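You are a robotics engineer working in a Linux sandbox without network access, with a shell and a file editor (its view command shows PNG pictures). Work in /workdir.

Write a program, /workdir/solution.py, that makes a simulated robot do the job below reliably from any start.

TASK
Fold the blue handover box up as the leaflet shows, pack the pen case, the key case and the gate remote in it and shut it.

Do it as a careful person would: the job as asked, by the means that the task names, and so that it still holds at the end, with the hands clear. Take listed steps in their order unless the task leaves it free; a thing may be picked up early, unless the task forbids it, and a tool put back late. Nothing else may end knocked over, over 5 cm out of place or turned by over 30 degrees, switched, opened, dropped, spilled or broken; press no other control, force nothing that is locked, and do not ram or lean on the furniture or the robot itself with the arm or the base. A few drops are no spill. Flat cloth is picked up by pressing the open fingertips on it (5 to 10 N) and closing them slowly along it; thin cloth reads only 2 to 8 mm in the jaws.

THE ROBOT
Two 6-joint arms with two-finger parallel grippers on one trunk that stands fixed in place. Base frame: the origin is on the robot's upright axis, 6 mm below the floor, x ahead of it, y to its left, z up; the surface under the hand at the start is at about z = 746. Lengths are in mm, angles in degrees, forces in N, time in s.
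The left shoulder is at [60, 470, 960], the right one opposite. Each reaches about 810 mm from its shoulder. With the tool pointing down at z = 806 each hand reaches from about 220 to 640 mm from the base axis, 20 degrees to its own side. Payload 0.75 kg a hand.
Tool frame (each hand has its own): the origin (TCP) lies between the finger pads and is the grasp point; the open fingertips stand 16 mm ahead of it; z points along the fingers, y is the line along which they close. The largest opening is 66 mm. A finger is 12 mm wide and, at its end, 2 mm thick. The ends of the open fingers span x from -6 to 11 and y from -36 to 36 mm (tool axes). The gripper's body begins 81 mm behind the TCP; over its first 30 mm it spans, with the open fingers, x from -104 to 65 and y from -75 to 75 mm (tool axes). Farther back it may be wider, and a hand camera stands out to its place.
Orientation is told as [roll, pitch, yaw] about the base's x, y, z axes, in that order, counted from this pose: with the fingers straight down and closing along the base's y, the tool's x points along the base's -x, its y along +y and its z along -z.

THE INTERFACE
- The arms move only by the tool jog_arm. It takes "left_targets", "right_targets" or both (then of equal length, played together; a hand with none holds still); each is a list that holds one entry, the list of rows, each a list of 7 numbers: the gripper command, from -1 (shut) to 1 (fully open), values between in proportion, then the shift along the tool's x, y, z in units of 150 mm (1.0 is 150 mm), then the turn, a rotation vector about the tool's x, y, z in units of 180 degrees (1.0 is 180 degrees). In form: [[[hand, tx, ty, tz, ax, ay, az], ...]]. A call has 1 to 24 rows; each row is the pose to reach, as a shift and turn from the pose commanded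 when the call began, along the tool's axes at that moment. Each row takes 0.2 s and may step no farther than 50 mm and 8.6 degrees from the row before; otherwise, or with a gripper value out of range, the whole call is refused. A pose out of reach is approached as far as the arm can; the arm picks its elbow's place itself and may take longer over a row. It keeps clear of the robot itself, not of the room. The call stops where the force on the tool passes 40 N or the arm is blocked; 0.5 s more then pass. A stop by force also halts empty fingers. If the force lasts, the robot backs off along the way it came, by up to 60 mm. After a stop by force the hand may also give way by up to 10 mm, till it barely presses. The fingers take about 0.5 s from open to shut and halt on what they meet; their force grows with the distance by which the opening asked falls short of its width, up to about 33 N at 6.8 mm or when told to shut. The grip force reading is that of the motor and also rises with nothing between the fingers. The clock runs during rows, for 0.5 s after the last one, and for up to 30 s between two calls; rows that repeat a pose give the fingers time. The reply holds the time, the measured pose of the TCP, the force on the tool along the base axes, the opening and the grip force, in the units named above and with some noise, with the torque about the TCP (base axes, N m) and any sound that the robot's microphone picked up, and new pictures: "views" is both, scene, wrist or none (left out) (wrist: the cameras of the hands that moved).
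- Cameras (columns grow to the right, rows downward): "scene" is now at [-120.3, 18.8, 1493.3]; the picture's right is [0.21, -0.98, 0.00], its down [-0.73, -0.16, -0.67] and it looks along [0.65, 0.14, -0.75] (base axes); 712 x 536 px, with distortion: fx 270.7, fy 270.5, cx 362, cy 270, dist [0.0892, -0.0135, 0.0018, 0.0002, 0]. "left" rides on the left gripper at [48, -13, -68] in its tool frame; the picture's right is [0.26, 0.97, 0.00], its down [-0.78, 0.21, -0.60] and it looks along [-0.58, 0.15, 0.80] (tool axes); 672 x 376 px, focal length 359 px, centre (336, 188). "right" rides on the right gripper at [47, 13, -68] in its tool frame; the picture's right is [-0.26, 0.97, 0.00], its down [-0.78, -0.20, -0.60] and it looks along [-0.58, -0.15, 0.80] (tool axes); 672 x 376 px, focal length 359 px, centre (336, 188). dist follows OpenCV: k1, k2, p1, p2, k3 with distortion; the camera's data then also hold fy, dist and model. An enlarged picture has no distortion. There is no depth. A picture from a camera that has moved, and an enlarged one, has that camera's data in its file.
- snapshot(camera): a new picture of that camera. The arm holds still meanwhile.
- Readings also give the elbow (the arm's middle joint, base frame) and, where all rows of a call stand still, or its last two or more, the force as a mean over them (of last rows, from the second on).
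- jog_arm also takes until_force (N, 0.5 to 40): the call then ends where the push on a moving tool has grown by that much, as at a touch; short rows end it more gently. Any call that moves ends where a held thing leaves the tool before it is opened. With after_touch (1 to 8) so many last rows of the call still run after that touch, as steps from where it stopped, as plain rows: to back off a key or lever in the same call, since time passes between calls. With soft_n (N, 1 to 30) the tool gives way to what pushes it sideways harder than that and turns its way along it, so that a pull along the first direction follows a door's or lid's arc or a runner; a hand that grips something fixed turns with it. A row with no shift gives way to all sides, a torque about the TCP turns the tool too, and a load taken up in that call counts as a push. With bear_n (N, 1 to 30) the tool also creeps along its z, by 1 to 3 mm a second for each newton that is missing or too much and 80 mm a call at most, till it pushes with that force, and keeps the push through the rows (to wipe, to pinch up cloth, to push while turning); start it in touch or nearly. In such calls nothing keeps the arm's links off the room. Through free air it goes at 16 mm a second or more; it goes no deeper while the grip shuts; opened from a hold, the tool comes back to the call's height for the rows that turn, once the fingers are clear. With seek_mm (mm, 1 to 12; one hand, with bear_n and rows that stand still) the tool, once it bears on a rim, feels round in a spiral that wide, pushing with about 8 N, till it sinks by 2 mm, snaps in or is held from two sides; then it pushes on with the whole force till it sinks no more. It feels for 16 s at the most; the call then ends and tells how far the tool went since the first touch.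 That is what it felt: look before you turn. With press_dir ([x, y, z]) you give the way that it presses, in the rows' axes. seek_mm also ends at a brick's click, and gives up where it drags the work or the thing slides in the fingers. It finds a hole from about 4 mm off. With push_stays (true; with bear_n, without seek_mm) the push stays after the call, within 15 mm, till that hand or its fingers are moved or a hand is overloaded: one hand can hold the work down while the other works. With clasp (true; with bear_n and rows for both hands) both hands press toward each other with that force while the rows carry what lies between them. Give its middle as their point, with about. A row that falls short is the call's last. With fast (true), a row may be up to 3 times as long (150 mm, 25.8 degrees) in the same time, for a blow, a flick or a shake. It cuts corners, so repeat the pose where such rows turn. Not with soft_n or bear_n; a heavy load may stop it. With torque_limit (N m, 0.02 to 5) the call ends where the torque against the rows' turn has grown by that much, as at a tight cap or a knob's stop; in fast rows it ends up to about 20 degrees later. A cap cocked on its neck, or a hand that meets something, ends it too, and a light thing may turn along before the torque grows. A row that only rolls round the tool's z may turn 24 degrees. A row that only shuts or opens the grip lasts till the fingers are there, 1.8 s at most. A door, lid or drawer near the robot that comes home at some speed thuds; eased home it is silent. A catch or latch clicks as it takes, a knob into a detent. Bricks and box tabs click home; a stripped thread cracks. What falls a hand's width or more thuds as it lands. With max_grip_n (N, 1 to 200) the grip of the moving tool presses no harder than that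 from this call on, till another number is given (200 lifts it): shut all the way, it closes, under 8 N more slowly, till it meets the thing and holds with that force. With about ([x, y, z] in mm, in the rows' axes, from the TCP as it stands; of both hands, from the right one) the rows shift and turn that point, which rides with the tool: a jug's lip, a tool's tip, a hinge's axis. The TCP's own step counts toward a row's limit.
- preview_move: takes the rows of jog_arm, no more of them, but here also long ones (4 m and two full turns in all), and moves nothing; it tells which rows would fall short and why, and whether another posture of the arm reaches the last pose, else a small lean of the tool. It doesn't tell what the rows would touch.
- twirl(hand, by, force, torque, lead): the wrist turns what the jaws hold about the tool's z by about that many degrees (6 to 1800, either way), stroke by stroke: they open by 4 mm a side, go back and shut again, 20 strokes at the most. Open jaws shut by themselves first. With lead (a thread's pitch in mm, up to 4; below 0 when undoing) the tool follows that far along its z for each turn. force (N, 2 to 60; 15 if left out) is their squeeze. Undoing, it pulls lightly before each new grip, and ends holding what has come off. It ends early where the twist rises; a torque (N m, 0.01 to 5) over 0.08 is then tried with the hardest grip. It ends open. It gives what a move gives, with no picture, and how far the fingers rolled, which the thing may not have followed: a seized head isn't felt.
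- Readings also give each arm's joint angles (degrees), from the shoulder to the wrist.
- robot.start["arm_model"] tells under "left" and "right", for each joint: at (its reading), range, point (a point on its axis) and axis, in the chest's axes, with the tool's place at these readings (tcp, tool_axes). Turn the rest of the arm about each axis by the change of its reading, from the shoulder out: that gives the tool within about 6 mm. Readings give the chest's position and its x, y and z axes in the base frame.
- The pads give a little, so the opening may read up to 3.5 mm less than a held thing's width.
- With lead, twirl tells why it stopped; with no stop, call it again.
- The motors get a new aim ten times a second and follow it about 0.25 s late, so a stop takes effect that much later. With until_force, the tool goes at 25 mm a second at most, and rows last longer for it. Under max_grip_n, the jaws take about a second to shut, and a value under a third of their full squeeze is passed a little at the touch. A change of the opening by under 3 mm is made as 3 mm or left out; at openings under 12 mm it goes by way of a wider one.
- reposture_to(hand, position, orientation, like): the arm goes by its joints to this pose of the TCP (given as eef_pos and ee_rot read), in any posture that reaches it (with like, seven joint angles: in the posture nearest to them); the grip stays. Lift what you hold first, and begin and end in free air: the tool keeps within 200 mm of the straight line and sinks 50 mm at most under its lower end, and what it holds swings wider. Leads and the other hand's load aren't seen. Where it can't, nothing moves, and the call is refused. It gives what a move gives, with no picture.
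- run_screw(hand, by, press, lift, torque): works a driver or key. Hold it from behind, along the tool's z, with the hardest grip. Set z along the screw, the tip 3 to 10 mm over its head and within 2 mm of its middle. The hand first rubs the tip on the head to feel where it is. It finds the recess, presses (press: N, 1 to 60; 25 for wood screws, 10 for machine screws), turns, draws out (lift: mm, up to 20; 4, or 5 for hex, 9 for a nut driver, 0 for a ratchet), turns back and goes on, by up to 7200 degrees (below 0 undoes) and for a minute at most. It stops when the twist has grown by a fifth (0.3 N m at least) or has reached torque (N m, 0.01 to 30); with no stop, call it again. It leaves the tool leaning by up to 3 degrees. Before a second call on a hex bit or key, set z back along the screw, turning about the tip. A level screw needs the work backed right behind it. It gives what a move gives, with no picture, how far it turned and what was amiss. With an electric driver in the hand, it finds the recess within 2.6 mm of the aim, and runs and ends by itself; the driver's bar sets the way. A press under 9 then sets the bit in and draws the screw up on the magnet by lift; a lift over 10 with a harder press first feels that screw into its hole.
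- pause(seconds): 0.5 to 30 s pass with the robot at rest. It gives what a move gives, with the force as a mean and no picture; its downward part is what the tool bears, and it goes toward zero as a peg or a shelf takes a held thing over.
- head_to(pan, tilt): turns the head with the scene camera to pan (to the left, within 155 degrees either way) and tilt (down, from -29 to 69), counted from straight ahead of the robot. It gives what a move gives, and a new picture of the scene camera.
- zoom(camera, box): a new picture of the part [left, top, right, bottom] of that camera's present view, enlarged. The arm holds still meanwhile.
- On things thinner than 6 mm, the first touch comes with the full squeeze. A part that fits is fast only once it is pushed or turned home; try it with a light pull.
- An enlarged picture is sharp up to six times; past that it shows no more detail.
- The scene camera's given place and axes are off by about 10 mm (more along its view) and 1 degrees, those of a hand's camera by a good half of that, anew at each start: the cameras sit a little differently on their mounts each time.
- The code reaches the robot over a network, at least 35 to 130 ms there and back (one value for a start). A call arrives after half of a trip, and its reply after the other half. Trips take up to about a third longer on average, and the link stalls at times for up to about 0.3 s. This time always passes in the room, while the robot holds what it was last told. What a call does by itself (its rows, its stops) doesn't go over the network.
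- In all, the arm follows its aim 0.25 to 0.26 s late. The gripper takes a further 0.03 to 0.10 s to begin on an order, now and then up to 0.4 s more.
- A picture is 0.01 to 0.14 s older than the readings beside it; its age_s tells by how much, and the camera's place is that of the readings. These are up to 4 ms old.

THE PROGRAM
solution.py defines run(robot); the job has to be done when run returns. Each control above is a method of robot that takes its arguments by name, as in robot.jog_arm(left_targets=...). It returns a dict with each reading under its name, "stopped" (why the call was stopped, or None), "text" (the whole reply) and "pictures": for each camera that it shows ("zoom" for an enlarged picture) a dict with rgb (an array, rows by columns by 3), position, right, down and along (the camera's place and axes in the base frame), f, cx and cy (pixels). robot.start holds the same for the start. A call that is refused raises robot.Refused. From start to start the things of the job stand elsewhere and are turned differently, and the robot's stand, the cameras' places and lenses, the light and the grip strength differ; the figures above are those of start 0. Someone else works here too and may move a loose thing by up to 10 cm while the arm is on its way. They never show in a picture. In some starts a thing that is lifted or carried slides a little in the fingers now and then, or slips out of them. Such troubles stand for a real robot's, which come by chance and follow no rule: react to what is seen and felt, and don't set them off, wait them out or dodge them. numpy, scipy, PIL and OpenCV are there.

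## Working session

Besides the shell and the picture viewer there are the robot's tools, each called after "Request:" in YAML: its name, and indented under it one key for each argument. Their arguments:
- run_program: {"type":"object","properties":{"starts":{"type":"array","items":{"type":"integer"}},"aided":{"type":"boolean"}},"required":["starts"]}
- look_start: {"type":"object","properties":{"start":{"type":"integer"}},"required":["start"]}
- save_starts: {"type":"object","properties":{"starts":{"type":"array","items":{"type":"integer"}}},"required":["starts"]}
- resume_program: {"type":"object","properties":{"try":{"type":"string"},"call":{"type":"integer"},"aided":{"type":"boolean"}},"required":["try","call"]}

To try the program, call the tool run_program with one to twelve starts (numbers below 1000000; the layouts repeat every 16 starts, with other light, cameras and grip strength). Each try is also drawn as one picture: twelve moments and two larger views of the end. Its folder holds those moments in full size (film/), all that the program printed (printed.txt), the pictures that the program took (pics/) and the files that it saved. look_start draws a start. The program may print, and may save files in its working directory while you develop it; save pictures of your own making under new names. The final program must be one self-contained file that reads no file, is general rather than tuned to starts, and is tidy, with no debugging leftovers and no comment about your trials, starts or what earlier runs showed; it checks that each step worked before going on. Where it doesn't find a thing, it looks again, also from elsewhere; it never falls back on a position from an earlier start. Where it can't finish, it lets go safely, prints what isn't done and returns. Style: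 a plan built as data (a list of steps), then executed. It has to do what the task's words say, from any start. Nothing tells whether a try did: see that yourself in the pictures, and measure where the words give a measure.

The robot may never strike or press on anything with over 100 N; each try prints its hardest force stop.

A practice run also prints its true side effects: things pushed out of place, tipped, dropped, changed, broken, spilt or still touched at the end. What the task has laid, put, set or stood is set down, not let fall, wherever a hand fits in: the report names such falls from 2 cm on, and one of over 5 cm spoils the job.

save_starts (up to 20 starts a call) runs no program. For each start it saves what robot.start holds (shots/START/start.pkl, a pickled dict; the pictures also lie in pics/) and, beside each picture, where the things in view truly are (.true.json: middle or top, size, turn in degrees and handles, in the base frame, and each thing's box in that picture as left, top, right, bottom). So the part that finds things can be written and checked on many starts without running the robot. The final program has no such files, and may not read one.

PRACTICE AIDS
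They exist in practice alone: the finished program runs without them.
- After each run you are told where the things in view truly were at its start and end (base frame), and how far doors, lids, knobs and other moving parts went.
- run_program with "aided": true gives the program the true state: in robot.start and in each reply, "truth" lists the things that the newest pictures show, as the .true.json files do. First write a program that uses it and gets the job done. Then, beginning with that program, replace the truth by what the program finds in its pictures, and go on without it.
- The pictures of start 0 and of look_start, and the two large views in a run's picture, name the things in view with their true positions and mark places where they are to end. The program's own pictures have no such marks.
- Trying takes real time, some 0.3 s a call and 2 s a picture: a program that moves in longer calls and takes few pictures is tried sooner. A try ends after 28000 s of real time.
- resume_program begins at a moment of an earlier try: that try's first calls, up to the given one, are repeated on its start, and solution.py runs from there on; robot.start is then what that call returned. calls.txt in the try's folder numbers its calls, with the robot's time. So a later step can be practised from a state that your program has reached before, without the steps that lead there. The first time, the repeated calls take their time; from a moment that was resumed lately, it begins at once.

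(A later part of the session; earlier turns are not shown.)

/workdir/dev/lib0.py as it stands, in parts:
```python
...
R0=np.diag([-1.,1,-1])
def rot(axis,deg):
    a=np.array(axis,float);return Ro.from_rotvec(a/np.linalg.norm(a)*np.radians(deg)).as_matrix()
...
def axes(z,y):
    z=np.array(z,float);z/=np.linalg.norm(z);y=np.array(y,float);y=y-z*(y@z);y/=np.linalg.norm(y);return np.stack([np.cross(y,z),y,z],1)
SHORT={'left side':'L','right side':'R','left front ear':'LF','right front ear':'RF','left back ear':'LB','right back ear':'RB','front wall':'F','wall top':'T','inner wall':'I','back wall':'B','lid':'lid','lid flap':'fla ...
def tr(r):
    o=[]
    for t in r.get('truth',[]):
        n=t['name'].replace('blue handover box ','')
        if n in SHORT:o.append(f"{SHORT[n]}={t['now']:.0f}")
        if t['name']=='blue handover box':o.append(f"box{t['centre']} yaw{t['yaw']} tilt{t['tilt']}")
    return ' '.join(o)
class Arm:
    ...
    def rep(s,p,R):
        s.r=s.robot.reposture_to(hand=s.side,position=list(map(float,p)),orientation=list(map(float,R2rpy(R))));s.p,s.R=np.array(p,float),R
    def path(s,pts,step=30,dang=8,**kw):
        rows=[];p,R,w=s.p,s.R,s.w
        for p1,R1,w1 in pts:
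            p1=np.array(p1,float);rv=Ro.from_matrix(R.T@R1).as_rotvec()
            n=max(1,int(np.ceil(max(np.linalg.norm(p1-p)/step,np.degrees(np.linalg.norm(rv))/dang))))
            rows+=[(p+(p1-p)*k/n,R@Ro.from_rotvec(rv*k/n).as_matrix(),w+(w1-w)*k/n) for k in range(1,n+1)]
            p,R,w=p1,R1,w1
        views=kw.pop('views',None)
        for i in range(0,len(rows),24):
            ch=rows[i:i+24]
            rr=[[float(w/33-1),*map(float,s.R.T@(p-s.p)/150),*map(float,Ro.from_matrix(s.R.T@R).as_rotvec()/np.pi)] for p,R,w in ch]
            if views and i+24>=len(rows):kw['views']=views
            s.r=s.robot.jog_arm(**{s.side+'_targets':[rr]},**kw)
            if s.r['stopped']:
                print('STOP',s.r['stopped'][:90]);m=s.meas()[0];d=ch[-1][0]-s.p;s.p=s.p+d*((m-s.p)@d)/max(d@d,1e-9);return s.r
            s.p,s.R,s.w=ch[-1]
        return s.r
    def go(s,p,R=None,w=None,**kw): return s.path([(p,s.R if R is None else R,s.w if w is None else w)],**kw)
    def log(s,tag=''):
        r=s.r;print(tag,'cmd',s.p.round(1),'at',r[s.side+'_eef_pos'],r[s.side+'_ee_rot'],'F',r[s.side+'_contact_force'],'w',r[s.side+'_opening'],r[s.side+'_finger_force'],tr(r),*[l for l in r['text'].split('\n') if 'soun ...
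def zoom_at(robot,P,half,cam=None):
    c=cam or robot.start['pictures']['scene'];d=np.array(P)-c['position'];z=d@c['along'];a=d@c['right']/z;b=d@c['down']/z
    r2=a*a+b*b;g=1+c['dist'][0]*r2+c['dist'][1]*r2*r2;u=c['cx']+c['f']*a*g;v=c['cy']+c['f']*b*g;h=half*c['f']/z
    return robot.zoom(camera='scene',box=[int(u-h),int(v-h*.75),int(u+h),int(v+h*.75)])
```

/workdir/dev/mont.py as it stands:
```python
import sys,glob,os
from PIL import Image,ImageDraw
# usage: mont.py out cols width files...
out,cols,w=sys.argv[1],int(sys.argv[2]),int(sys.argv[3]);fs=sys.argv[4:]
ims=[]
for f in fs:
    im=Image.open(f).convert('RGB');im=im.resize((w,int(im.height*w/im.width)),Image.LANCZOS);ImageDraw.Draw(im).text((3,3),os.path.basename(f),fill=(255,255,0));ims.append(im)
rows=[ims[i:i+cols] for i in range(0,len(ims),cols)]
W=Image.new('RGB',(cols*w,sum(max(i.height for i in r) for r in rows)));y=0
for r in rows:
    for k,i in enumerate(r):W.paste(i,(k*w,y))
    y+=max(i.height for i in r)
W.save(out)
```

View /workdir/pics/m.png

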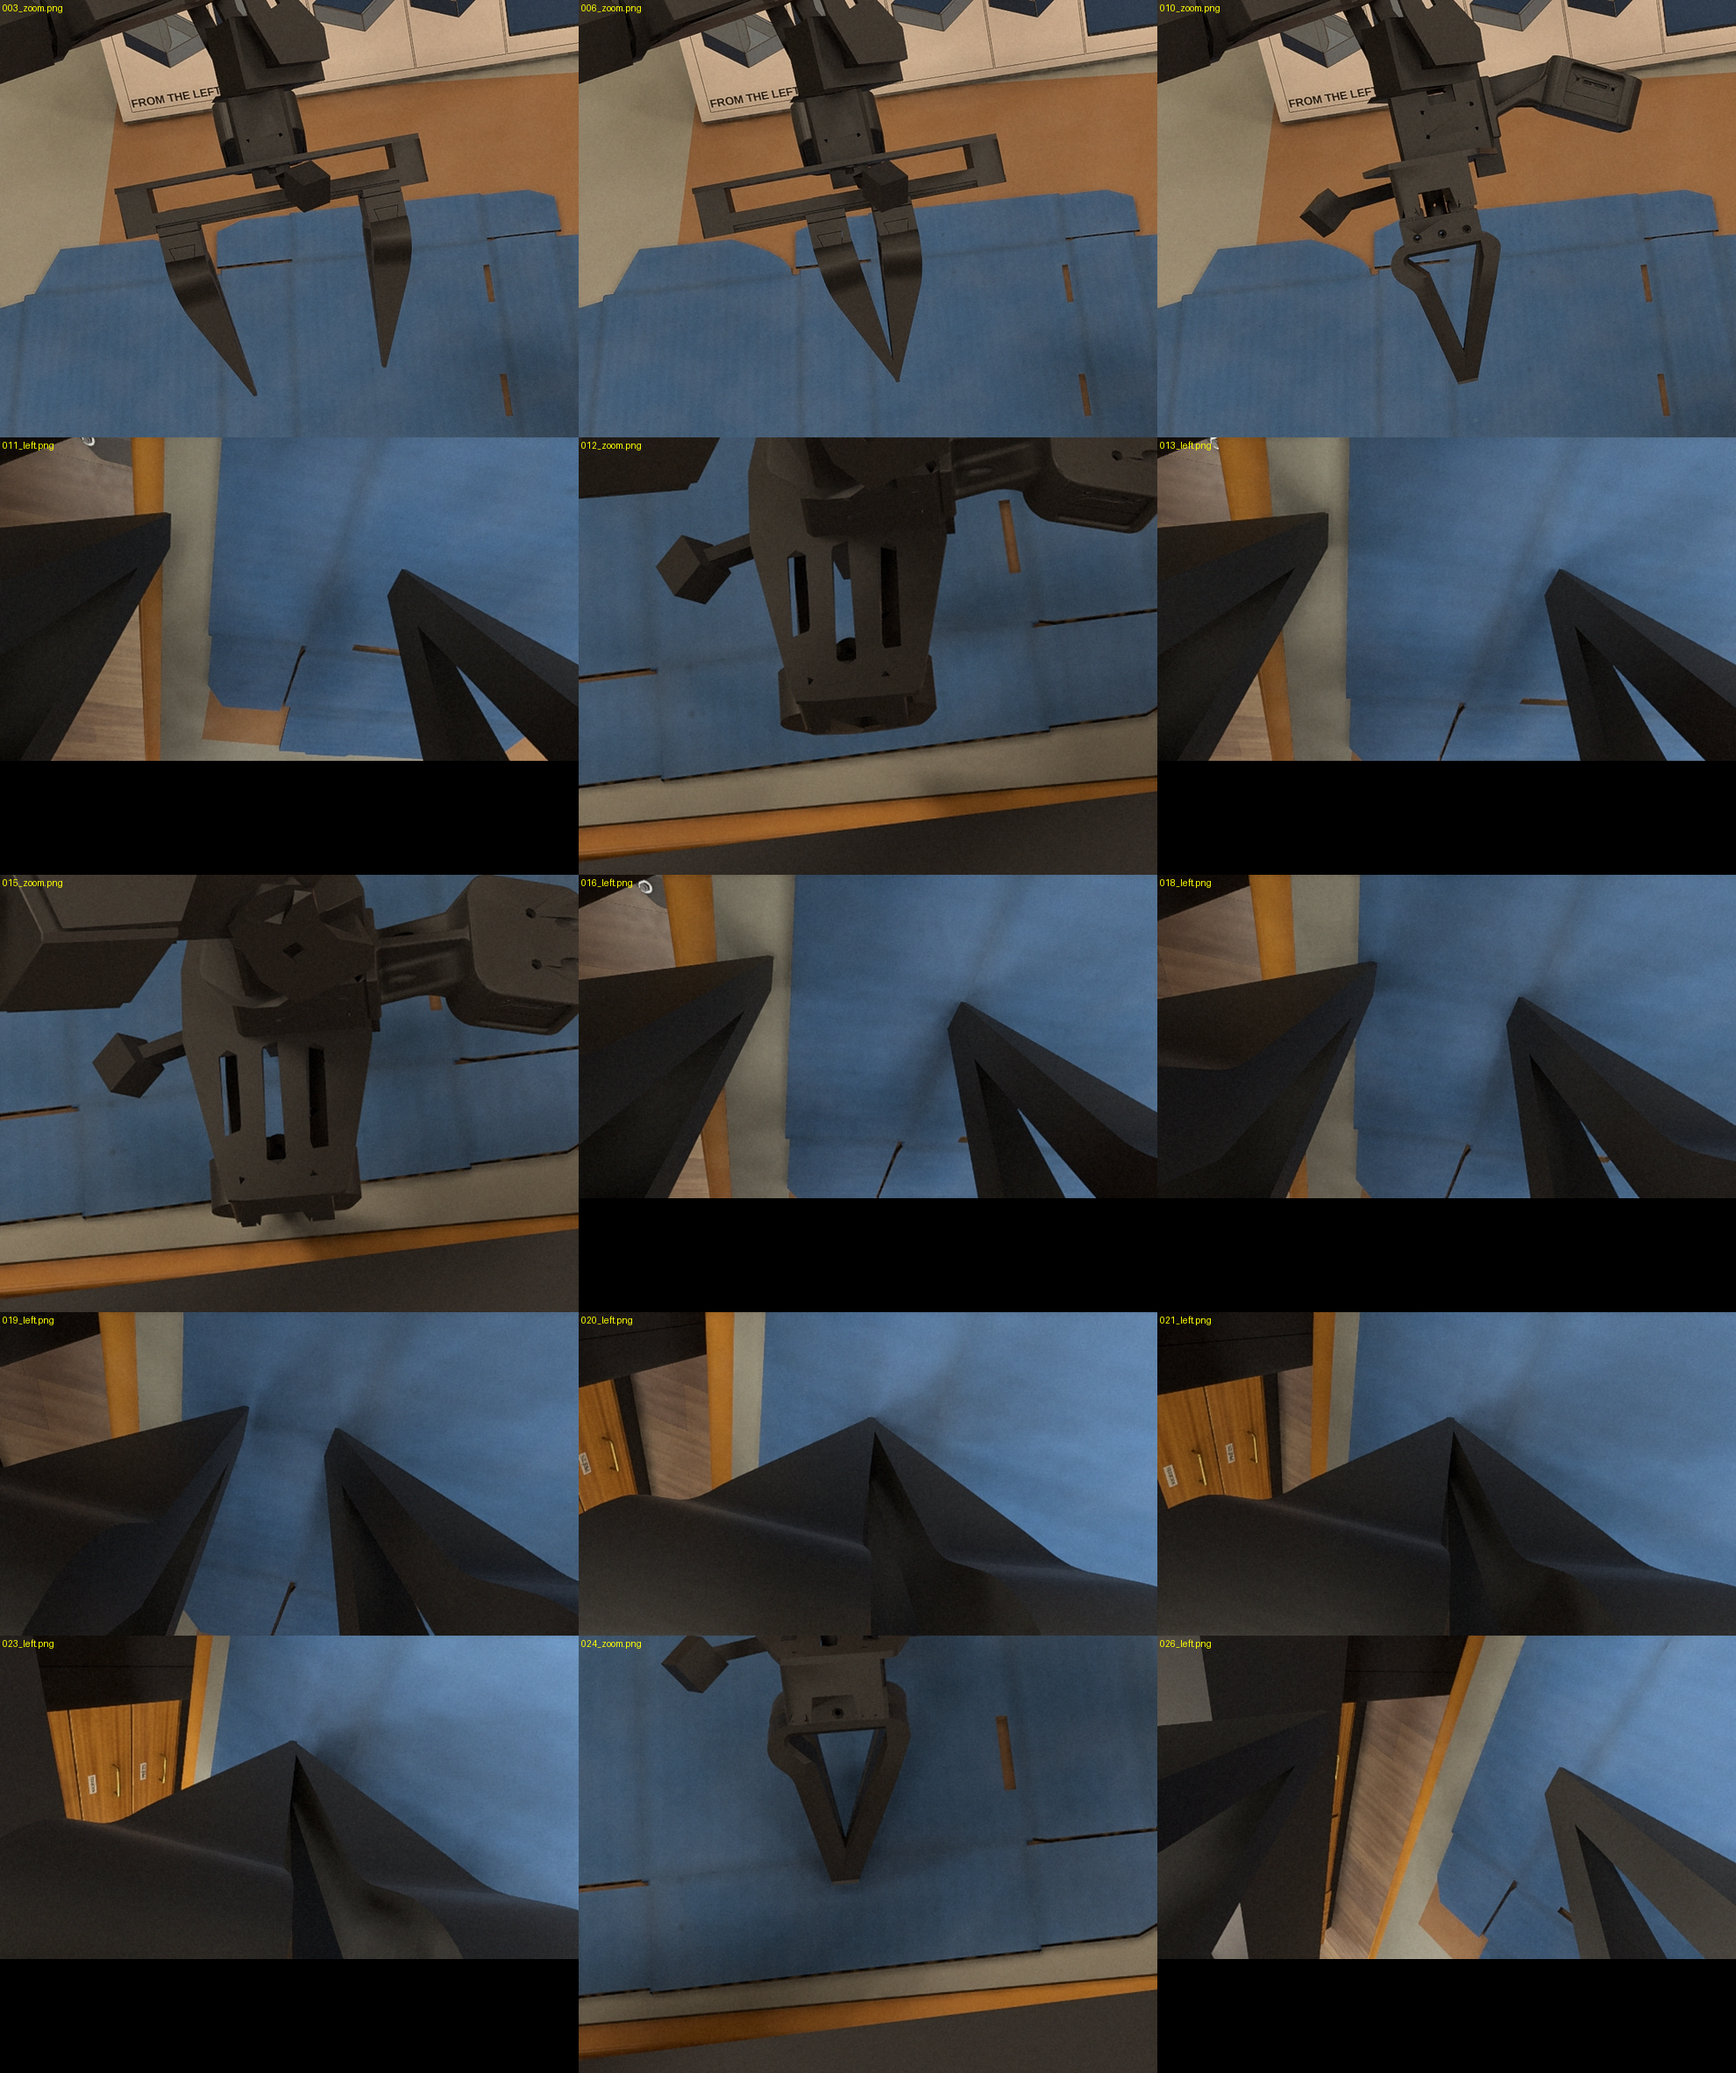

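```bash
cd /workdir
cat > solution.py <<'E'
import sys;sys.path.insert(0,'/workdir/dev')
from lib0 import *
def run(robot):
    sys.stdout=open('log.txt','w',buffering=1)
    L=Arm(robot,'left');Rr=Arm(robot,'right')
    C=np.array([399,16,742.])
    R=rot([0,1,0],-25)@axes([0,0,-1],[1,0,0])
    B=np.array([0,-33,16.])
    def tip(p,R=R): return C+p-R@B
    L.go(tip([-155,40,60]),R,66)
    RR=axes([0.1,.7,-.7],[1,0,0]); 
    if RR[2,0]>0: RR=RR@rot([0,0,1],180)
    Rr.go(C+[20,-40,80]-RR[:,2]*16,RR,0);Rr.go(C+[20,-40,-12]-RR[:,2]*16,RR,0,step=12);Rr.log('hold')
    L.go(tip([-156,40,-12]),step=10,views='wrist');L.log('down')
    L.go(tip([-135,40,-10]),step=4,views='wrist');L.log('push')
    for a in (10,20,35):
        L.go(tip([-94-43*np.cos(np.radians(a)),40,52*np.sin(np.radians(a))]),step=4,views='wrist');L.log(f'lift{a}')
    for x in (-115,-100,-115,-135,-90,-120,-80,-120,-70,-120):
        L.go(tip([x,40,25]),step=10,views='wrist');L.log(f'x{x}')
    L.go(L.p+[0,0,100],views='both');L.log('off')
    robot.pause(seconds=10);print(tr(robot.snapshot(camera='scene')))
E
```

```text
(no output)
```

Request:
run_program:
  starts: [7]
  aided: true

```text
start 7: the program ran to its end; ended at 41 s after 21 calls; force stops 0; side effects: keybox is still touched; picture: runs/005_start7/film.png
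truly, at the start (base frame, mm): blue handover box middle [399.0, 16.0, 740.0], turned 0.0 degrees; pen case middle [455.0, -321.0, 754.0], turned -85.0 degrees; blue handover box inside top [399.0, 17.0, 742.0], turned 0.0 degrees; key case middle [326.0, -301.0, 754.0], turned -82.0 degrees; gate remote middle [392.0, -343.0, 753.0], turned -94.0 degrees; blue handover box left side middle [279.0, 15.0, 740.0], turned to 0.0 degrees (shut 90.0, open 0.0); blue handover box front wall middle [400.0, -89.0, 740.0], turned to -0.0 degrees (shut 90.0, open 0.0); blue handover box left front ear middle [280.0, -90.0, 740.0], turned to -0.0 degrees (shut 90.0, open 0.0); blue handover box wall top middle [400.0, -118.0, 740.0], turned to -0.0 degrees (shut 90.0, open 0.0); handover goods tray middle [391.0, -323.0, 744.0], turned -87.0 degrees; blue handover box back wall middle [398.0, 120.0, 740.0], turned to -0.0 degrees (shut 90.0, open 0.0); blue handover box left back ear middle [278.0, 119.0, 740.0], turned to 0.0 degrees (shut 90.0, open 0.0); blue handover box inner wall middle [400.0, -147.0, 740.0], turned to -0.0 degrees (shut 90.0, open 0.0); blue handover box right side middle [518.0, 17.0, 740.0], turned to 0.0 degrees (shut 90.0, open 0.0); blue handover box right front ear middle [519.0, -88.0, 740.0], turned to -0.0 degrees (shut 90.0, open 0.0); blue handover box right back ear middle [517.0, 121.0, 740.0], turned to 0.0 degrees (shut 90.0, open 0.0)
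truly, at the end (base frame, mm): blue handover box middle [399.0, 16.0, 740.0], turned 0.0 degrees; pen case middle [455.0, -321.0, 754.0], turned -85.0 degrees; blue handover box inside top [399.0, 17.0, 742.0], turned 0.0 degrees; key case middle [326.0, -301.0, 754.0], turned -82.0 degrees; gate remote middle [392.0, -343.0, 753.0], turned -94.0 degrees; blue handover box front wall middle [400.0, -89.0, 740.0], turned to 0.0 degrees (shut 90.0, open 0.0); blue handover box wall top middle [400.0, -118.0, 740.0], turned to -0.0 degrees (shut 90.0, open 0.0); blue handover box right side middle [519.0, 17.0, 740.0], turned to 0.0 degrees (shut 90.0, open 0.0); blue handover box right front ear middle [519.0, -88.0, 740.0], turned to 0.0 degrees (shut 90.0, open 0.0); blue handover box inner wall middle [400.0, -146.0, 740.0], turned to -0.0 degrees (shut 90.0, open 0.0); blue handover box back wall middle [398.0, 120.0, 740.0], turned to 0.0 degrees (shut 90.0, open 0.0); blue handover box left side middle [279.0, 15.0, 740.0], turned to 0.0 degrees (shut 90.0, open 0.0); blue handover box left front ear middle [280.0, -90.0, 740.0], turned to 0.0 degrees (shut 90.0, open 0.0); blue handover box left back ear middle [279.0, 119.0, 740.0], turned to 0.0 degrees (shut 90.0, open 0.0); blue handover box left lid wing middle [288.0, 222.0, 740.0], turned to -0.0 degrees (shut 90.0, open 0.0); blue handover box lid middle [397.0, 220.0, 740.0], turned to -0.0 degrees (shut 90.0, open 0.0)
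truly, parts that move: blue handover box left side turns from 90 (shut) to 0 (open) degrees: 0 at the start, 0 to 0 on the way, 0 at the end; blue handover box front wall turns from 90 (shut) to 0 (open) degrees: -0 at the start, -0 to -0 on the way, 0 at the end; blue handover box left front ear turns from 90 (shut) to 0 (open) degrees: -0 at the start, -0 to -0 on the way, 0 at the end; blue handover box wall top turns from 90 (shut) to 0 (open) degrees: -0 at the start, -0 to -0 on the way, -0 at the end; blue handover box back wall turns from 90 (shut) to 0 (open) degrees: -0 at the start, -0 to -0 on the way, 0 at the end; blue handover box left back ear turns from 90 (shut) to 0 (open) degrees: 0 at the start, 0 to 0 on the way, 0 at the end; blue handover box inner wall turns from 90 (shut) to 0 (open) degrees: -0 at the start, -0 to -0 on the way, -0 at the end; blue handover box right side turns from 90 (shut) to 0 (open) degrees: 0 at the start, 0 to 0 on the way, 0 at the end
```

```bash
cd /workdir; D=$(ls -d runs/* | tail -1); cut -c1-190 $D/log.txt; python3 dev/mont.py pics/m.png 4 400 $(ls $D/pics/*.png | grep -v 000_ | head -16)
```

```text
hold cmd [417.4 -35.3 741.3] at [424.1, -31.3, 755.2] [-7.1, -45.9, 90.7] F [-2.5, -1.0, 12.7] w 0.0 17.3 box[399.0, 16.0, 740.0] yaw0.0 tilt0 F=0 T=-0 L=0 R=0 RF=0 I=-0 LB=0 B=0 LF=0 RB=0 L
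down cmd [266.1  56.  758.4] at [269.2, 53.6, 800.7] [25.4, -0.5, -89.9] F [0.0, -0.4, 1.8] w 66.0 0.1 box[399.0, 16.0, 740.0] yaw0.0 tilt0 F=0 L=0 T=-0 R=0 RF=0 LB=0 I=-0 LF=0 B=0 RB=0 LW=-
push cmd [287.1  56.  760.4] at [287.9, 56.2, 799.9] [25.4, 0.0, -90.0] F [-2.6, 3.9, 1.7] w 66.0 0.0 box[399.0, 16.0, 740.0] yaw0.0 tilt0 F=0 L=0 T=-0 LB=0 R=0 RF=0 I=-0 LF=0 B=0 RB=0 LW=-0
lift10 cmd [285.8  56.  779.5] at [285.9, 59.7, 805.7] [24.8, 1.1, -90.0] F [0.8, -0.4, -3.8] w 66.0 0.1 box[399.0, 16.0, 740.0] yaw0.0 tilt0 F=0 L=0 T=-0 LB=0 R=0 RF=0 I=-0 LF=0 B=0 RB=0 LW
lift20 cmd [287.7  56.  788.2] at [286.4, 59.5, 814.6] [24.8, 1.2, -90.2] F [-0.2, -0.8, -4.1] w 66.0 0.1 box[399.0, 16.0, 740.0] yaw0.0 tilt0 F=0 L=0 T=-0 R=0 RF=0 LB=0 I=-0 LF=0 B=0 RB=0 L
lift35 cmd [292.9  56.  800.3] at [291.7, 59.8, 826.4] [24.8, 1.2, -90.1] F [0.0, 0.0, -3.8] w 66.0 0.0 box[399.0, 16.0, 740.0] yaw0.0 tilt0 F=0 T=-0 L=0 R=0 RF=0 LB=0 I=-0 B=0 LF=0 RB=0 LW=
x-115 cmd [307.1  56.  795.4] at [307.0, 58.0, 832.3] [25.1, 0.3, -89.9] F [-2.7, 3.2, 0.9] w 66.0 0.1 box[399.0, 16.0, 740.0] yaw0.0 tilt0 F=0 T=-0 R=0 RF=0 L=0 I=-0 LB=0 B=0 LF=0 RB=0 LW=-
x-100 cmd [322.1  56.  795.4] at [322.0, 57.6, 834.9] [25.2, 0.0, -89.9] F [-2.6, 4.5, 1.7] w 66.0 0.1 box[399.0, 16.0, 740.0] yaw0.0 tilt0 F=0 T=-0 R=0 RF=0 L=0 I=-0 LB=0 B=0 LF=0 RB=0 LW=-
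x-115 cmd [307.1  56.  795.4] at [308.7, 55.4, 831.0] [25.0, 0.1, -89.9] F [1.7, -3.3, -0.6] w 66.0 0.1 box[399.0, 16.0, 740.0] yaw0.0 tilt0 F=0 T=-0 R=0 L=0 RF=0 I=-0 LB=0 B=0 LF=0 RB=0 LW=
x-135 cmd [287.1  56.  795.4] at [288.6, 56.0, 825.8] [24.8, 0.6, -90.0] F [2.1, -6.2, -3.3] w 66.0 0.1 box[399.0, 16.0, 740.0] yaw0.0 tilt0 F=0 T=-0 L=0 R=0 RF=0 I=-0 LB=0 LF=0 B=0 RB=0 LW=
x-90 cmd [332.1  56.  795.4] at [331.9, 57.7, 835.3] [25.2, 0.0, -89.9] F [-2.5, 4.6, 2.2] w 66.0 0.1 box[399.0, 16.0, 740.0] yaw0.0 tilt0 F=0 T=-0 R=0 RF=0 L=0 I=-0 LB=0 B=0 LF=0 RB=0 LW=-0
x-120 cmd [302.1  56.  795.4] at [303.3, 55.8, 825.2] [24.7, 0.6, -90.0] F [1.9, -5.6, -3.8] w 66.0 0.0 box[399.0, 16.0, 740.0] yaw0.0 tilt0 F=0 T=-0 L=0 R=0 RF=0 I=-0 LB=0 B=0 LF=0 RB=0 LW=
x-80 cmd [342.1  56.  795.4] at [342.4, 57.4, 835.8] [25.2, 0.0, -89.9] F [-1.9, 5.8, 0.6] w 66.0 0.0 box[399.0, 16.0, 740.0] yaw0.0 tilt0 F=0 T=-0 R=0 RF=0 I=-0 L=0 LB=0 B=0 LF=0 RB=0 LW=-0
x-120 cmd [302.1  56.  795.4] at [303.9, 56.3, 825.3] [24.7, 0.6, -90.0] F [2.8, -5.4, -1.9] w 66.0 0.0 box[399.0, 16.0, 740.0] yaw0.0 tilt0 F=0 T=-0 L=0 R=0 RF=0 I=-0 LB=0 B=0 LF=0 RB=0 LW=
x-70 cmd [352.1  56.  795.4] at [352.4, 57.8, 834.2] [25.1, 0.0, -89.9] F [-2.1, 3.4, 0.6] w 66.0 0.0 box[399.0, 16.0, 740.0] yaw0.0 tilt0 F=0 T=-0 R=0 RF=0 I=-0 L=0 B=0 LB=0 LF=0 RB=0 lid=-
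x-120 cmd [302.1  56.  795.4] at [303.8, 56.8, 824.5] [24.7, 0.6, -89.9] F [1.9, -5.0, -2.5] w 66.0 0.0 box[399.0, 16.0, 740.0] yaw0.0 tilt0 F=0 T=-0 L=0 R=0 RF=0 I=-0 LB=0 B=0 LF=0 RB=0 LW=
off cmd [302.1  56.  895.4] at [302.8, 59.9, 922.0] [24.8, 1.1, -89.8] F [1.1, -0.9, -2.5] w 66.0 0.1 box[399.0, 16.0, 740.0] yaw0.0 tilt0 F=0 T=-0 R=0 RF=0 I=-0 B=0 L=0 LF=0 LB=0 LW=-0 lid=
box[399.0, 16.0, 740.0] yaw0.0 tilt0 F=0 T=-0 R=0 RF=0 I=-0 B=0 L=0 LF=0 LB=0 LW=-0 lid=-0
```

View /workdir/pics/m.png

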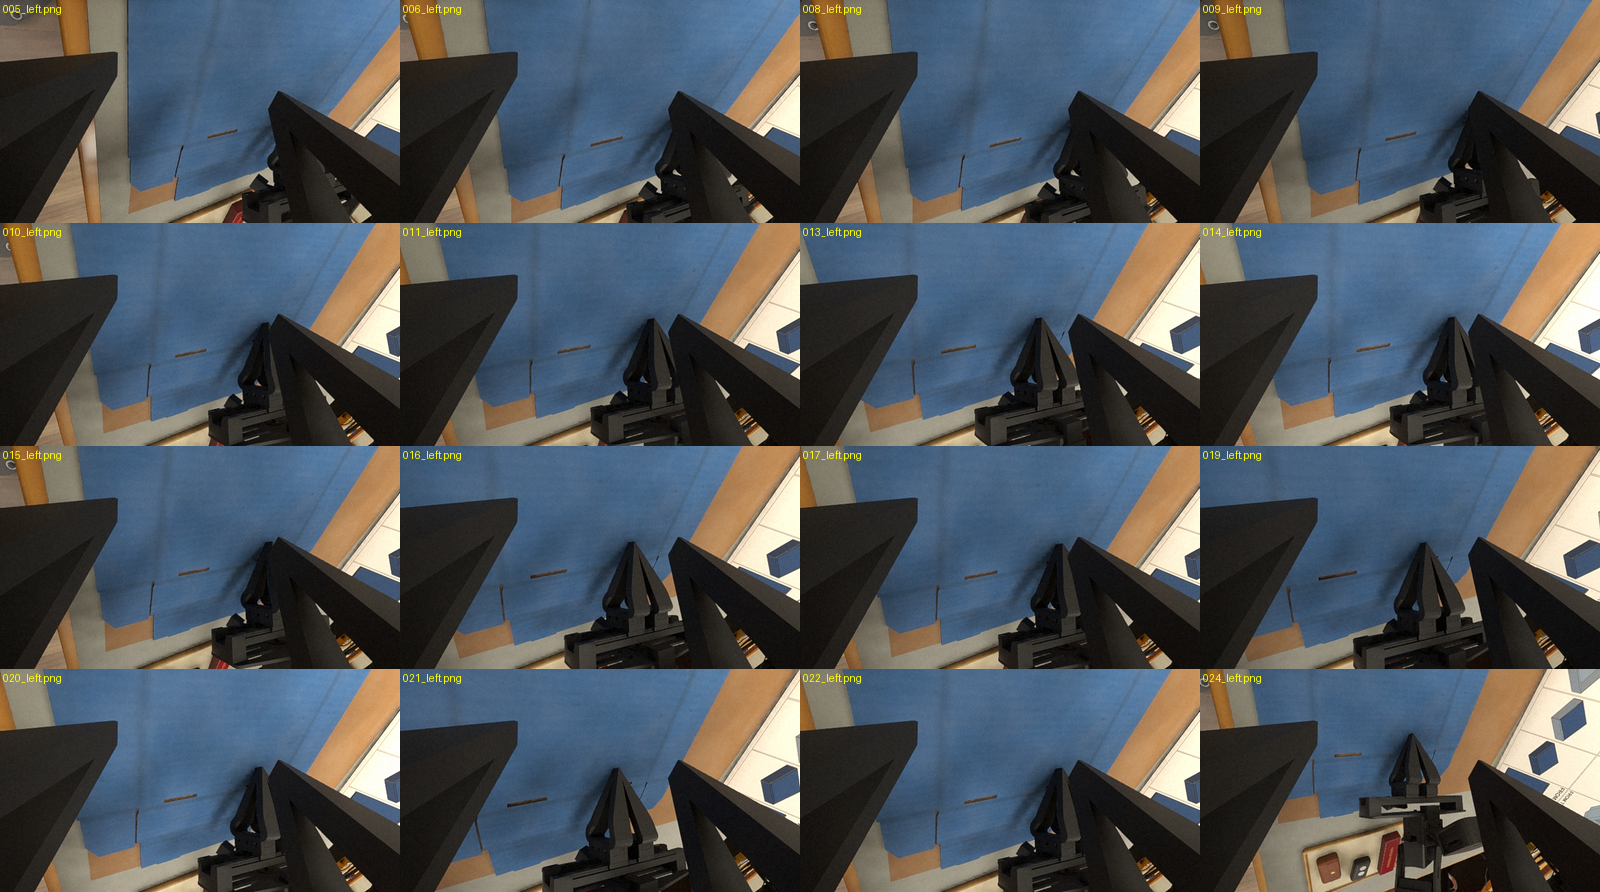

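```bash
cd /workdir; python3 - <<'E'
s=open('dev/lib0.py').read()
s=s.replace("""            if s.r['stopped']:""","""            for l in s.r['text'].split('\\n'):
                if not l.startswith(('left_','right_','chest','head','clock','left joints','right joints')):print('  TXT',l)
            if s.r['stopped']:""")
open('dev/lib0.py','w').write(s)
E
cat > solution.py <<'E'
import sys;sys.path.insert(0,'/workdir/dev')
from lib0 import *
import lib0
lib0.SHORT={k:v for k,v in SHORT.items() if v in('L','LF','LB')}
def run(robot):
    sys.stdout=open('log.txt','w',buffering=1)
    L=Arm(robot,'left');Rr=Arm(robot,'right')
    C=np.array([463,194,749.]);Y=rot([0,0,1],-6.3)
    R=Y@rot([0,1,0],-25)@axes([0,0,-1],[1,0,0])
    B=np.array([0,-33,16.])
    def tip(p,R=R): return C+Y@p-R@B
    L.go(tip([-155,40,60]),R,66)
    RR=axes([0.3,.7,-.62],[1,0,0]); 
    if RR[2,0]>0: RR=RR@rot([0,0,1],180)
    Rr.go(C+[0,-60,80]-RR[:,2]*16,RR,0);Rr.go(C+[0,-60,-12]-RR[:,2]*16,RR,0,step=12);Rr.log('hold')
    L.go(tip([-158,40,-12]),step=10,views='wrist');L.log('down')
    L.go(tip([-135,40,-10]),step=4,views='wrist');L.log('push')
    for a in (10,20,35):
        L.go(tip([-94-43*np.cos(np.radians(a)),40,52*np.sin(np.radians(a))]),step=4,views='wrist');L.log(f'lift{a}')
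    for x in (-115,-100,-115,-135,-90,-120,-80,-120,-70,-120):
        L.go(tip([x,40,25]),step=10,views='wrist');L.log(f'x{x}')
    L.go(L.p+[0,0,100],views='both');L.log('off')
    robot.pause(seconds=10);print(tr(robot.snapshot(camera='scene')))
    L.go(L.p+[-150,0,0]);L.log('plate')
E
```

```text
(no output)
```

Request:
run_program:
  starts: [0]
  aided: true

```text
start 0: the program ran to its end; ended at 44 s after 22 calls; force stops 1, the hardest at 46 N; side effects: keybox is still touched; picture: runs/006_start0/film.png
truly, at the start (base frame, mm): blue handover box middle [463.0, 194.0, 748.0], turned -6.0 degrees; pen case middle [538.0, -149.0, 761.0], turned -81.0 degrees; blue handover box inside top [464.0, 196.0, 749.0], turned -6.0 degrees; key case middle [408.0, -139.0, 761.0], turned -78.0 degrees; gate remote middle [477.0, -176.0, 760.0], turned -90.0 degrees; blue handover box left front ear middle [333.0, 103.0, 748.0], turned to -0.0 degrees (shut 90.0, open 0.0); blue handover box left side middle [344.0, 207.0, 748.0], turned to 0.0 degrees (shut 90.0, open 0.0); handover goods tray middle [475.0, -156.0, 751.0], turned -83.0 degrees; blue handover box front wall middle [452.0, 90.0, 748.0], turned to -0.0 degrees (shut 90.0, open 0.0); blue handover box wall top middle [449.0, 61.0, 748.0], turned to -0.0 degrees (shut 90.0, open 0.0); blue handover box left back ear middle [356.0, 311.0, 748.0], turned to 0.0 degrees (shut 90.0, open 0.0); blue handover box inner wall middle [446.0, 33.0, 748.0], turned to -0.0 degrees (shut 90.0, open 0.0); blue handover box back wall middle [475.0, 298.0, 748.0], turned to -0.0 degrees (shut 90.0, open 0.0); blue handover box right front ear middle [571.0, 77.0, 748.0], turned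 to -0.0 degrees (shut 90.0, open 0.0); blue handover box right side middle [582.0, 181.0, 748.0], turned to 0.0 degrees (shut 90.0, open 0.0); blue handover box left lid wing middle [377.0, 412.0, 748.0], turned to 0.0 degrees (shut 90.0, open 0.0)
truly, at the end (base frame, mm): blue handover box middle [463.0, 194.0, 748.0], turned -6.0 degrees; pen case middle [538.0, -149.0, 761.0], turned -81.0 degrees; blue handover box inside top [464.0, 196.0, 749.0], turned -6.0 degrees; key case middle [408.0, -139.0, 761.0], turned -78.0 degrees; gate remote middle [477.0, -176.0, 760.0], turned -90.0 degrees; blue handover box front wall middle [452.0, 90.0, 748.0], turned to 0.0 degrees (shut 90.0, open 0.0); blue handover box wall top middle [449.0, 61.0, 748.0], turned to -0.0 degrees (shut 90.0, open 0.0); blue handover box inner wall middle [446.0, 33.0, 748.0], turned to -0.0 degrees (shut 90.0, open 0.0); blue handover box right front ear middle [571.0, 77.0, 748.0], turned to 0.0 degrees (shut 90.0, open 0.0); blue handover box right side middle [582.0, 181.0, 748.0], turned to -0.0 degrees (shut 90.0, open 0.0); blue handover box left front ear middle [333.0, 103.0, 748.0], turned to -0.0 degrees (shut 90.0, open 0.0); blue handover box left side middle [345.0, 207.0, 748.0], turned to 0.0 degrees (shut 90.0, open 0.0); blue handover box back wall middle [475.0, 298.0, 748.0], turned to -0.0 degrees (shut 90.0, open 0.0); blue handover box right back ear middle [594.0, 285.0, 748.0], turned to -0.0 degrees (shut 90.0, open 0.0); blue handover box left back ear middle [356.0, 311.0, 748.0], turned to -0.0 degrees (shut 90.0, open 0.0); blue handover box lid middle [486.0, 397.0, 748.0], turned to 0.0 degrees (shut 90.0, open 0.0)
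truly, parts that move: blue handover box left front ear turns from 90 (shut) to 0 (open) degrees: -0 at the start, -0 to -0 on the way, -0 at the end; blue handover box left side turns from 90 (shut) to 0 (open) degrees: 0 at the start, 0 to 0 on the way, 0 at the end; blue handover box front wall turns from 90 (shut) to 0 (open) degrees: -0 at the start, -0 to -0 on the way, 0 at the end; blue handover box wall top turns from 90 (shut) to 0 (open) degrees: -0 at the start, -0 to -0 on the way, -0 at the end; blue handover box left back ear turns from 90 (shut) to 0 (open) degrees: 0 at the start, 0 to 0 on the way, -0 at the end; blue handover box inner wall turns from 90 (shut) to 0 (open) degrees: -0 at the start, -0 to -0 on the way, -0 at the end; blue handover box back wall turns from 90 (shut) to 0 (open) degrees: -0 at the start, -0 to -0 on the way, -0 at the end; blue handover box right front ear turns from 90 (shut) to 0 (open) degrees: -0 at the start, -0 to -0 on the way, 0 at the end
```

```bash
cd /workdir; D=$(ls -d runs/* | tail -1); cut -c1-400 $D/log.txt; python3 dev/mont.py pics/m.png 4 400 $(ls $D/pics/*.png | grep -v 000_ | sed -n '1,8p;12,14p;17p')
```

```text
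hold cmd [458.1 122.6 747.1] at [461.6, 129.1, 768.1] [-19.3, -49.7, 91.2] F [-2.8, -3.0, 11.4] w 0.0 25.2 box[463.0, 194.0, 748.0] yaw-6.0 tilt0 L=0 LB=0 LF=0
down cmd [333.4 248.6 765.4] at [337.4, 245.7, 776.3] [26.4, 0.0, -97.2] F [-10.9, 9.1, 27.3] w 66.0 0.0 box[463.0, 194.0, 748.0] yaw-6.0 tilt0 L=0 LB=-0 LF=0
  TXT stops so far: 1, the hardest at 46 N
  TXT stopped in row 4 (left hand): the force on the tool passed its limit at 46 N (the readings are from after the stop); the commanded pose is now the measured one
STOP stopped in row 4 (left hand): the force on the tool passed its limit at 46 N (the readings
push cmd [338.7 248.  765.9] at [337.3, 243.7, 776.2] [25.8, 1.0, -99.2] F [-4.5, 3.3, 10.1] w 66.0 0.1 box[463.0, 194.0, 748.0] yaw-6.0 tilt0 L=0 LB=-0 LF=0
  TXT stops so far: 1, the hardest at 46 N
lift10 cmd [354.9 246.2 786.5] at [348.5, 244.3, 789.8] [25.0, 1.1, -98.8] F [0.2, 0.6, -3.2] w 66.0 0.0 box[463.0, 194.0, 748.0] yaw-6.0 tilt0 L=0 LB=-0 LF=0
  TXT stops so far: 1, the hardest at 46 N
lift20 cmd [356.8 246.  795.2] at [351.2, 243.4, 799.3] [25.0, 1.1, -98.8] F [0.8, 0.5, -4.1] w 66.0 0.0 box[463.0, 194.0, 748.0] yaw-6.0 tilt0 L=0 LB=-0 LF=0
  TXT stops so far: 1, the hardest at 46 N
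lift35 cmd [362.  245.4 807.3] at [356.6, 242.2, 810.7] [25.0, 1.1, -98.7] F [-0.1, -1.0, -3.1] w 66.0 0.0 box[463.0, 194.0, 748.0] yaw-6.0 tilt0 L=0 LB=-0 LF=0
  TXT stops so far: 1, the hardest at 46 N
x-115 cmd [376.1 243.8 802.4] at [370.4, 239.3, 813.3] [25.8, 0.7, -98.5] F [-2.4, 3.0, 1.0] w 66.0 0.1 box[463.0, 194.0, 748.0] yaw-6.0 tilt0 L=0 LB=-0 LF=0
  TXT stops so far: 1, the hardest at 46 N
x-100 cmd [391.  242.2 802.4] at [385.4, 237.8, 813.4] [25.8, 0.7, -98.6] F [-2.5, 1.2, 1.6] w 66.0 0.1 box[463.0, 194.0, 748.0] yaw-6.0 tilt0 L=0 LB=-0 LF=0
  TXT stops so far: 1, the hardest at 46 N
x-115 cmd [376.1 243.8 802.4] at [374.3, 241.3, 808.0] [25.2, 1.1, -98.3] F [3.6, -2.9, -3.1] w 66.0 0.0 box[463.0, 194.0, 748.0] yaw-6.0 tilt0 L=0 LB=-0 LF=0
  TXT stops so far: 1, the hardest at 46 N
x-135 cmd [356.2 246.  802.4] at [355.2, 243.9, 807.7] [25.3, 1.1, -98.2] F [3.2, -3.4, -2.6] w 66.0 0.0 box[463.0, 194.0, 748.0] yaw-6.0 tilt0 L=0 LB=-0 LF=0
  TXT stops so far: 1, the hardest at 46 N
x-90 cmd [400.9 241.1 802.4] at [396.3, 236.0, 814.3] [25.9, 0.4, -98.7] F [-3.6, 2.8, -0.1] w 66.0 0.0 box[463.0, 194.0, 748.0] yaw-6.0 tilt0 L=0 LB=-0 LF=0
  TXT stops so far: 1, the hardest at 46 N
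x-120 cmd [371.1 244.4 802.4] at [368.2, 240.7, 807.7] [25.3, 1.0, -98.3] F [3.0, -3.2, -3.0] w 66.0 0.1 box[463.0, 194.0, 748.0] yaw-6.0 tilt0 L=0 LB=-0 LF=0
  TXT stops so far: 1, the hardest at 46 N
x-80 cmd [410.9 240.  802.4] at [405.2, 232.8, 813.7] [25.9, 0.4, -98.8] F [-3.3, 2.8, 1.6] w 66.0 0.2 box[463.0, 194.0, 748.0] yaw-6.0 tilt0 L=0 LB=-0 LF=0
  TXT stops so far: 1, the hardest at 46 N
x-120 cmd [371.1 244.4 802.4] at [369.3, 240.3, 808.2] [25.3, 1.0, -98.3] F [4.2, -3.1, -2.2] w 66.0 0.0 box[463.0, 194.0, 748.0] yaw-6.0 tilt0 L=0 LB=-0 LF=0
  TXT stops so far: 1, the hardest at 46 N
x-70 cmd [420.8 238.9 802.4] at [414.9, 233.1, 814.3] [25.8, 0.4, -98.7] F [-2.6, 3.6, 0.6] w 66.0 0.2 box[463.0, 194.0, 748.0] yaw-6.0 tilt0 L=0 LB=-0 LF=0
  TXT stops so far: 1, the hardest at 46 N
x-120 cmd [371.1 244.4 802.4] at [369.7, 242.0, 808.1] [25.3, 1.0, -98.3] F [3.5, -3.9, -2.5] w 66.0 0.0 box[463.0, 194.0, 748.0] yaw-6.0 tilt0 L=0 LB=-0 LF=0
  TXT stops so far: 1, the hardest at 46 N
off cmd [371.1 244.4 902.4] at [365.9, 242.6, 904.5] [25.1, 1.2, -98.4] F [0.0, -1.1, -3.0] w 66.0 0.0 box[463.0, 194.0, 748.0] yaw-6.0 tilt0 LF=0 L=0 LB=-0
box[463.0, 194.0, 748.0] yaw-6.0 tilt0 LF=-0 L=0 LB=-0
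  TXT stops so far: 1, the hardest at 46 N
plate cmd [221.1 244.4 902.4] at [219.9, 241.1, 909.7] [25.9, 0.6, -98.5] F [1.1, -3.5, -0.8] w 66.0 0.1 box[463.0, 194.0, 748.0] yaw-6.0 tilt0 LF=-0 L=0 LB=-0
```

View /workdir/pics/m.png

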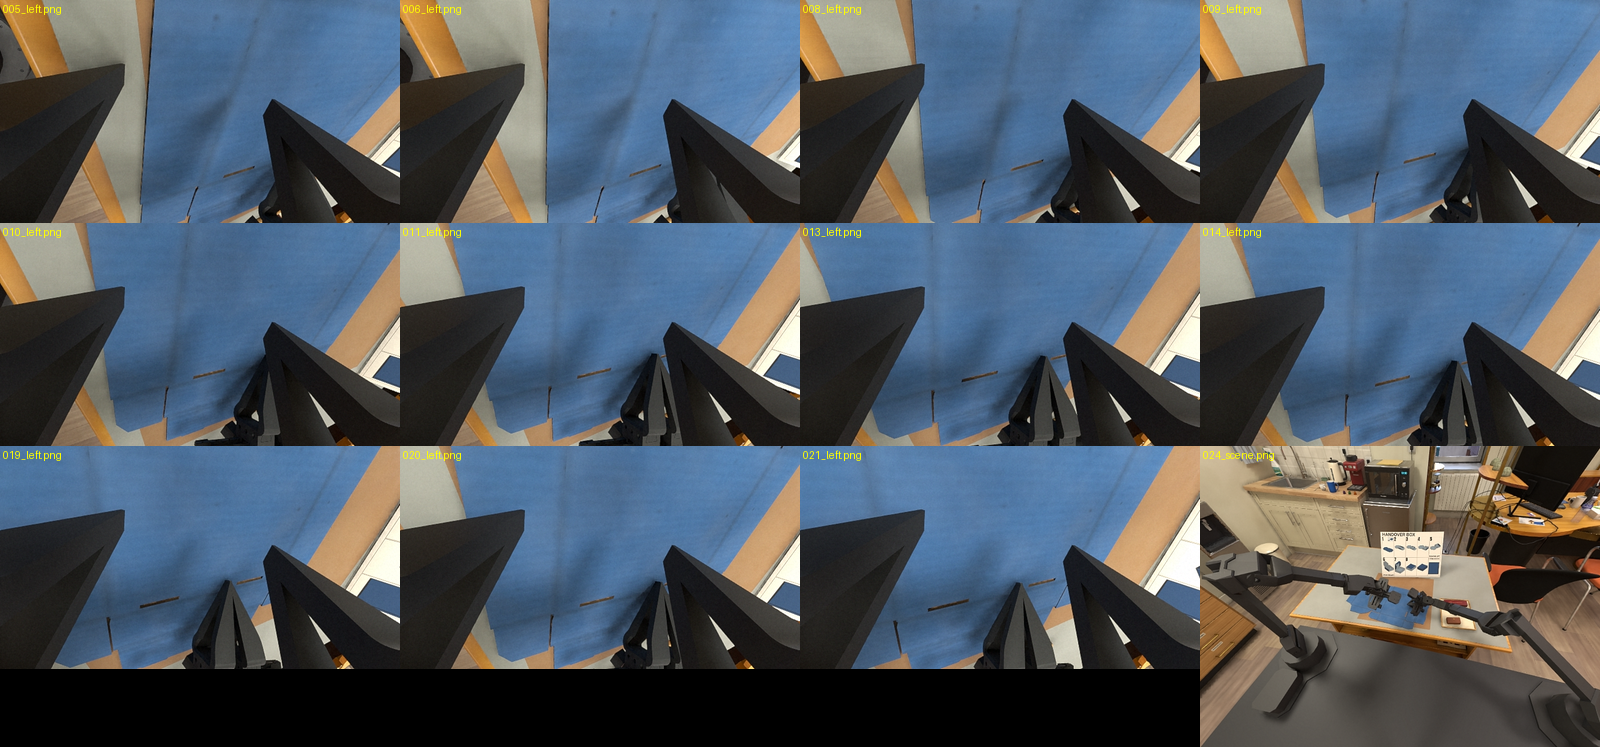

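```bash
cd /workdir
cat > solution.py <<'E'
import sys,pickle;sys.path.insert(0,'/workdir/dev')
from lib0 import *
def run(robot):
    sys.stdout=open('log.txt','w',buffering=1)
    L=Arm(robot,'left');Rr=Arm(robot,'right')
    b=robot.start['truth'][0];C=np.array(b['centre']);Y=rot([0,0,1],b['yaw'])
    Rr.rep([260,-380,1020],R0);L.rep([230,470,1060],R0)
    data=[('start',robot.start)]
    r=robot.snapshot(camera='scene');data.append(('scene',r))
    data.append(('zoom',zoom_at(robot,C+Y@[0,60,0],330)))
    rng=np.random.default_rng(1)
    for k in range(26):
        p=C+Y@[rng.uniform(-120,40),rng.uniform(-100,200),rng.uniform(70,230)]
        rad=p-[60,470,p[2]];d=np.linalg.norm(rad);rad/=d
        lean=rng.uniform(max(-20,(d-560)/3),40)
        R=rot(rad,rng.uniform(-30,30))@rot(np.cross(rad,[0,0,1]),lean)@rot([0,0,1],-45+130*np.sin(k*.5))@R0
        try:L.rep(p,R)
        except robot.Refused as e: print(e);continue
        r=L.go(p+rng.uniform(-25,25,3),rot(rng.normal(size=3),7)@R,step=15)
        r=L.path([(L.p,L.R,66)]*2,views='wrist');data.append(('left',r,L.p,L.R))
    L.rep(C+[-60,60,300],R0)
    for w in (66,40,20,0):
        r=L.path([(L.p,L.R,w)]*3,views='wrist');data.append(('grip',r,L.p,L.R))
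    pickle.dump(data,open('data.pkl','wb'))
E
```

```text
(no output)
```

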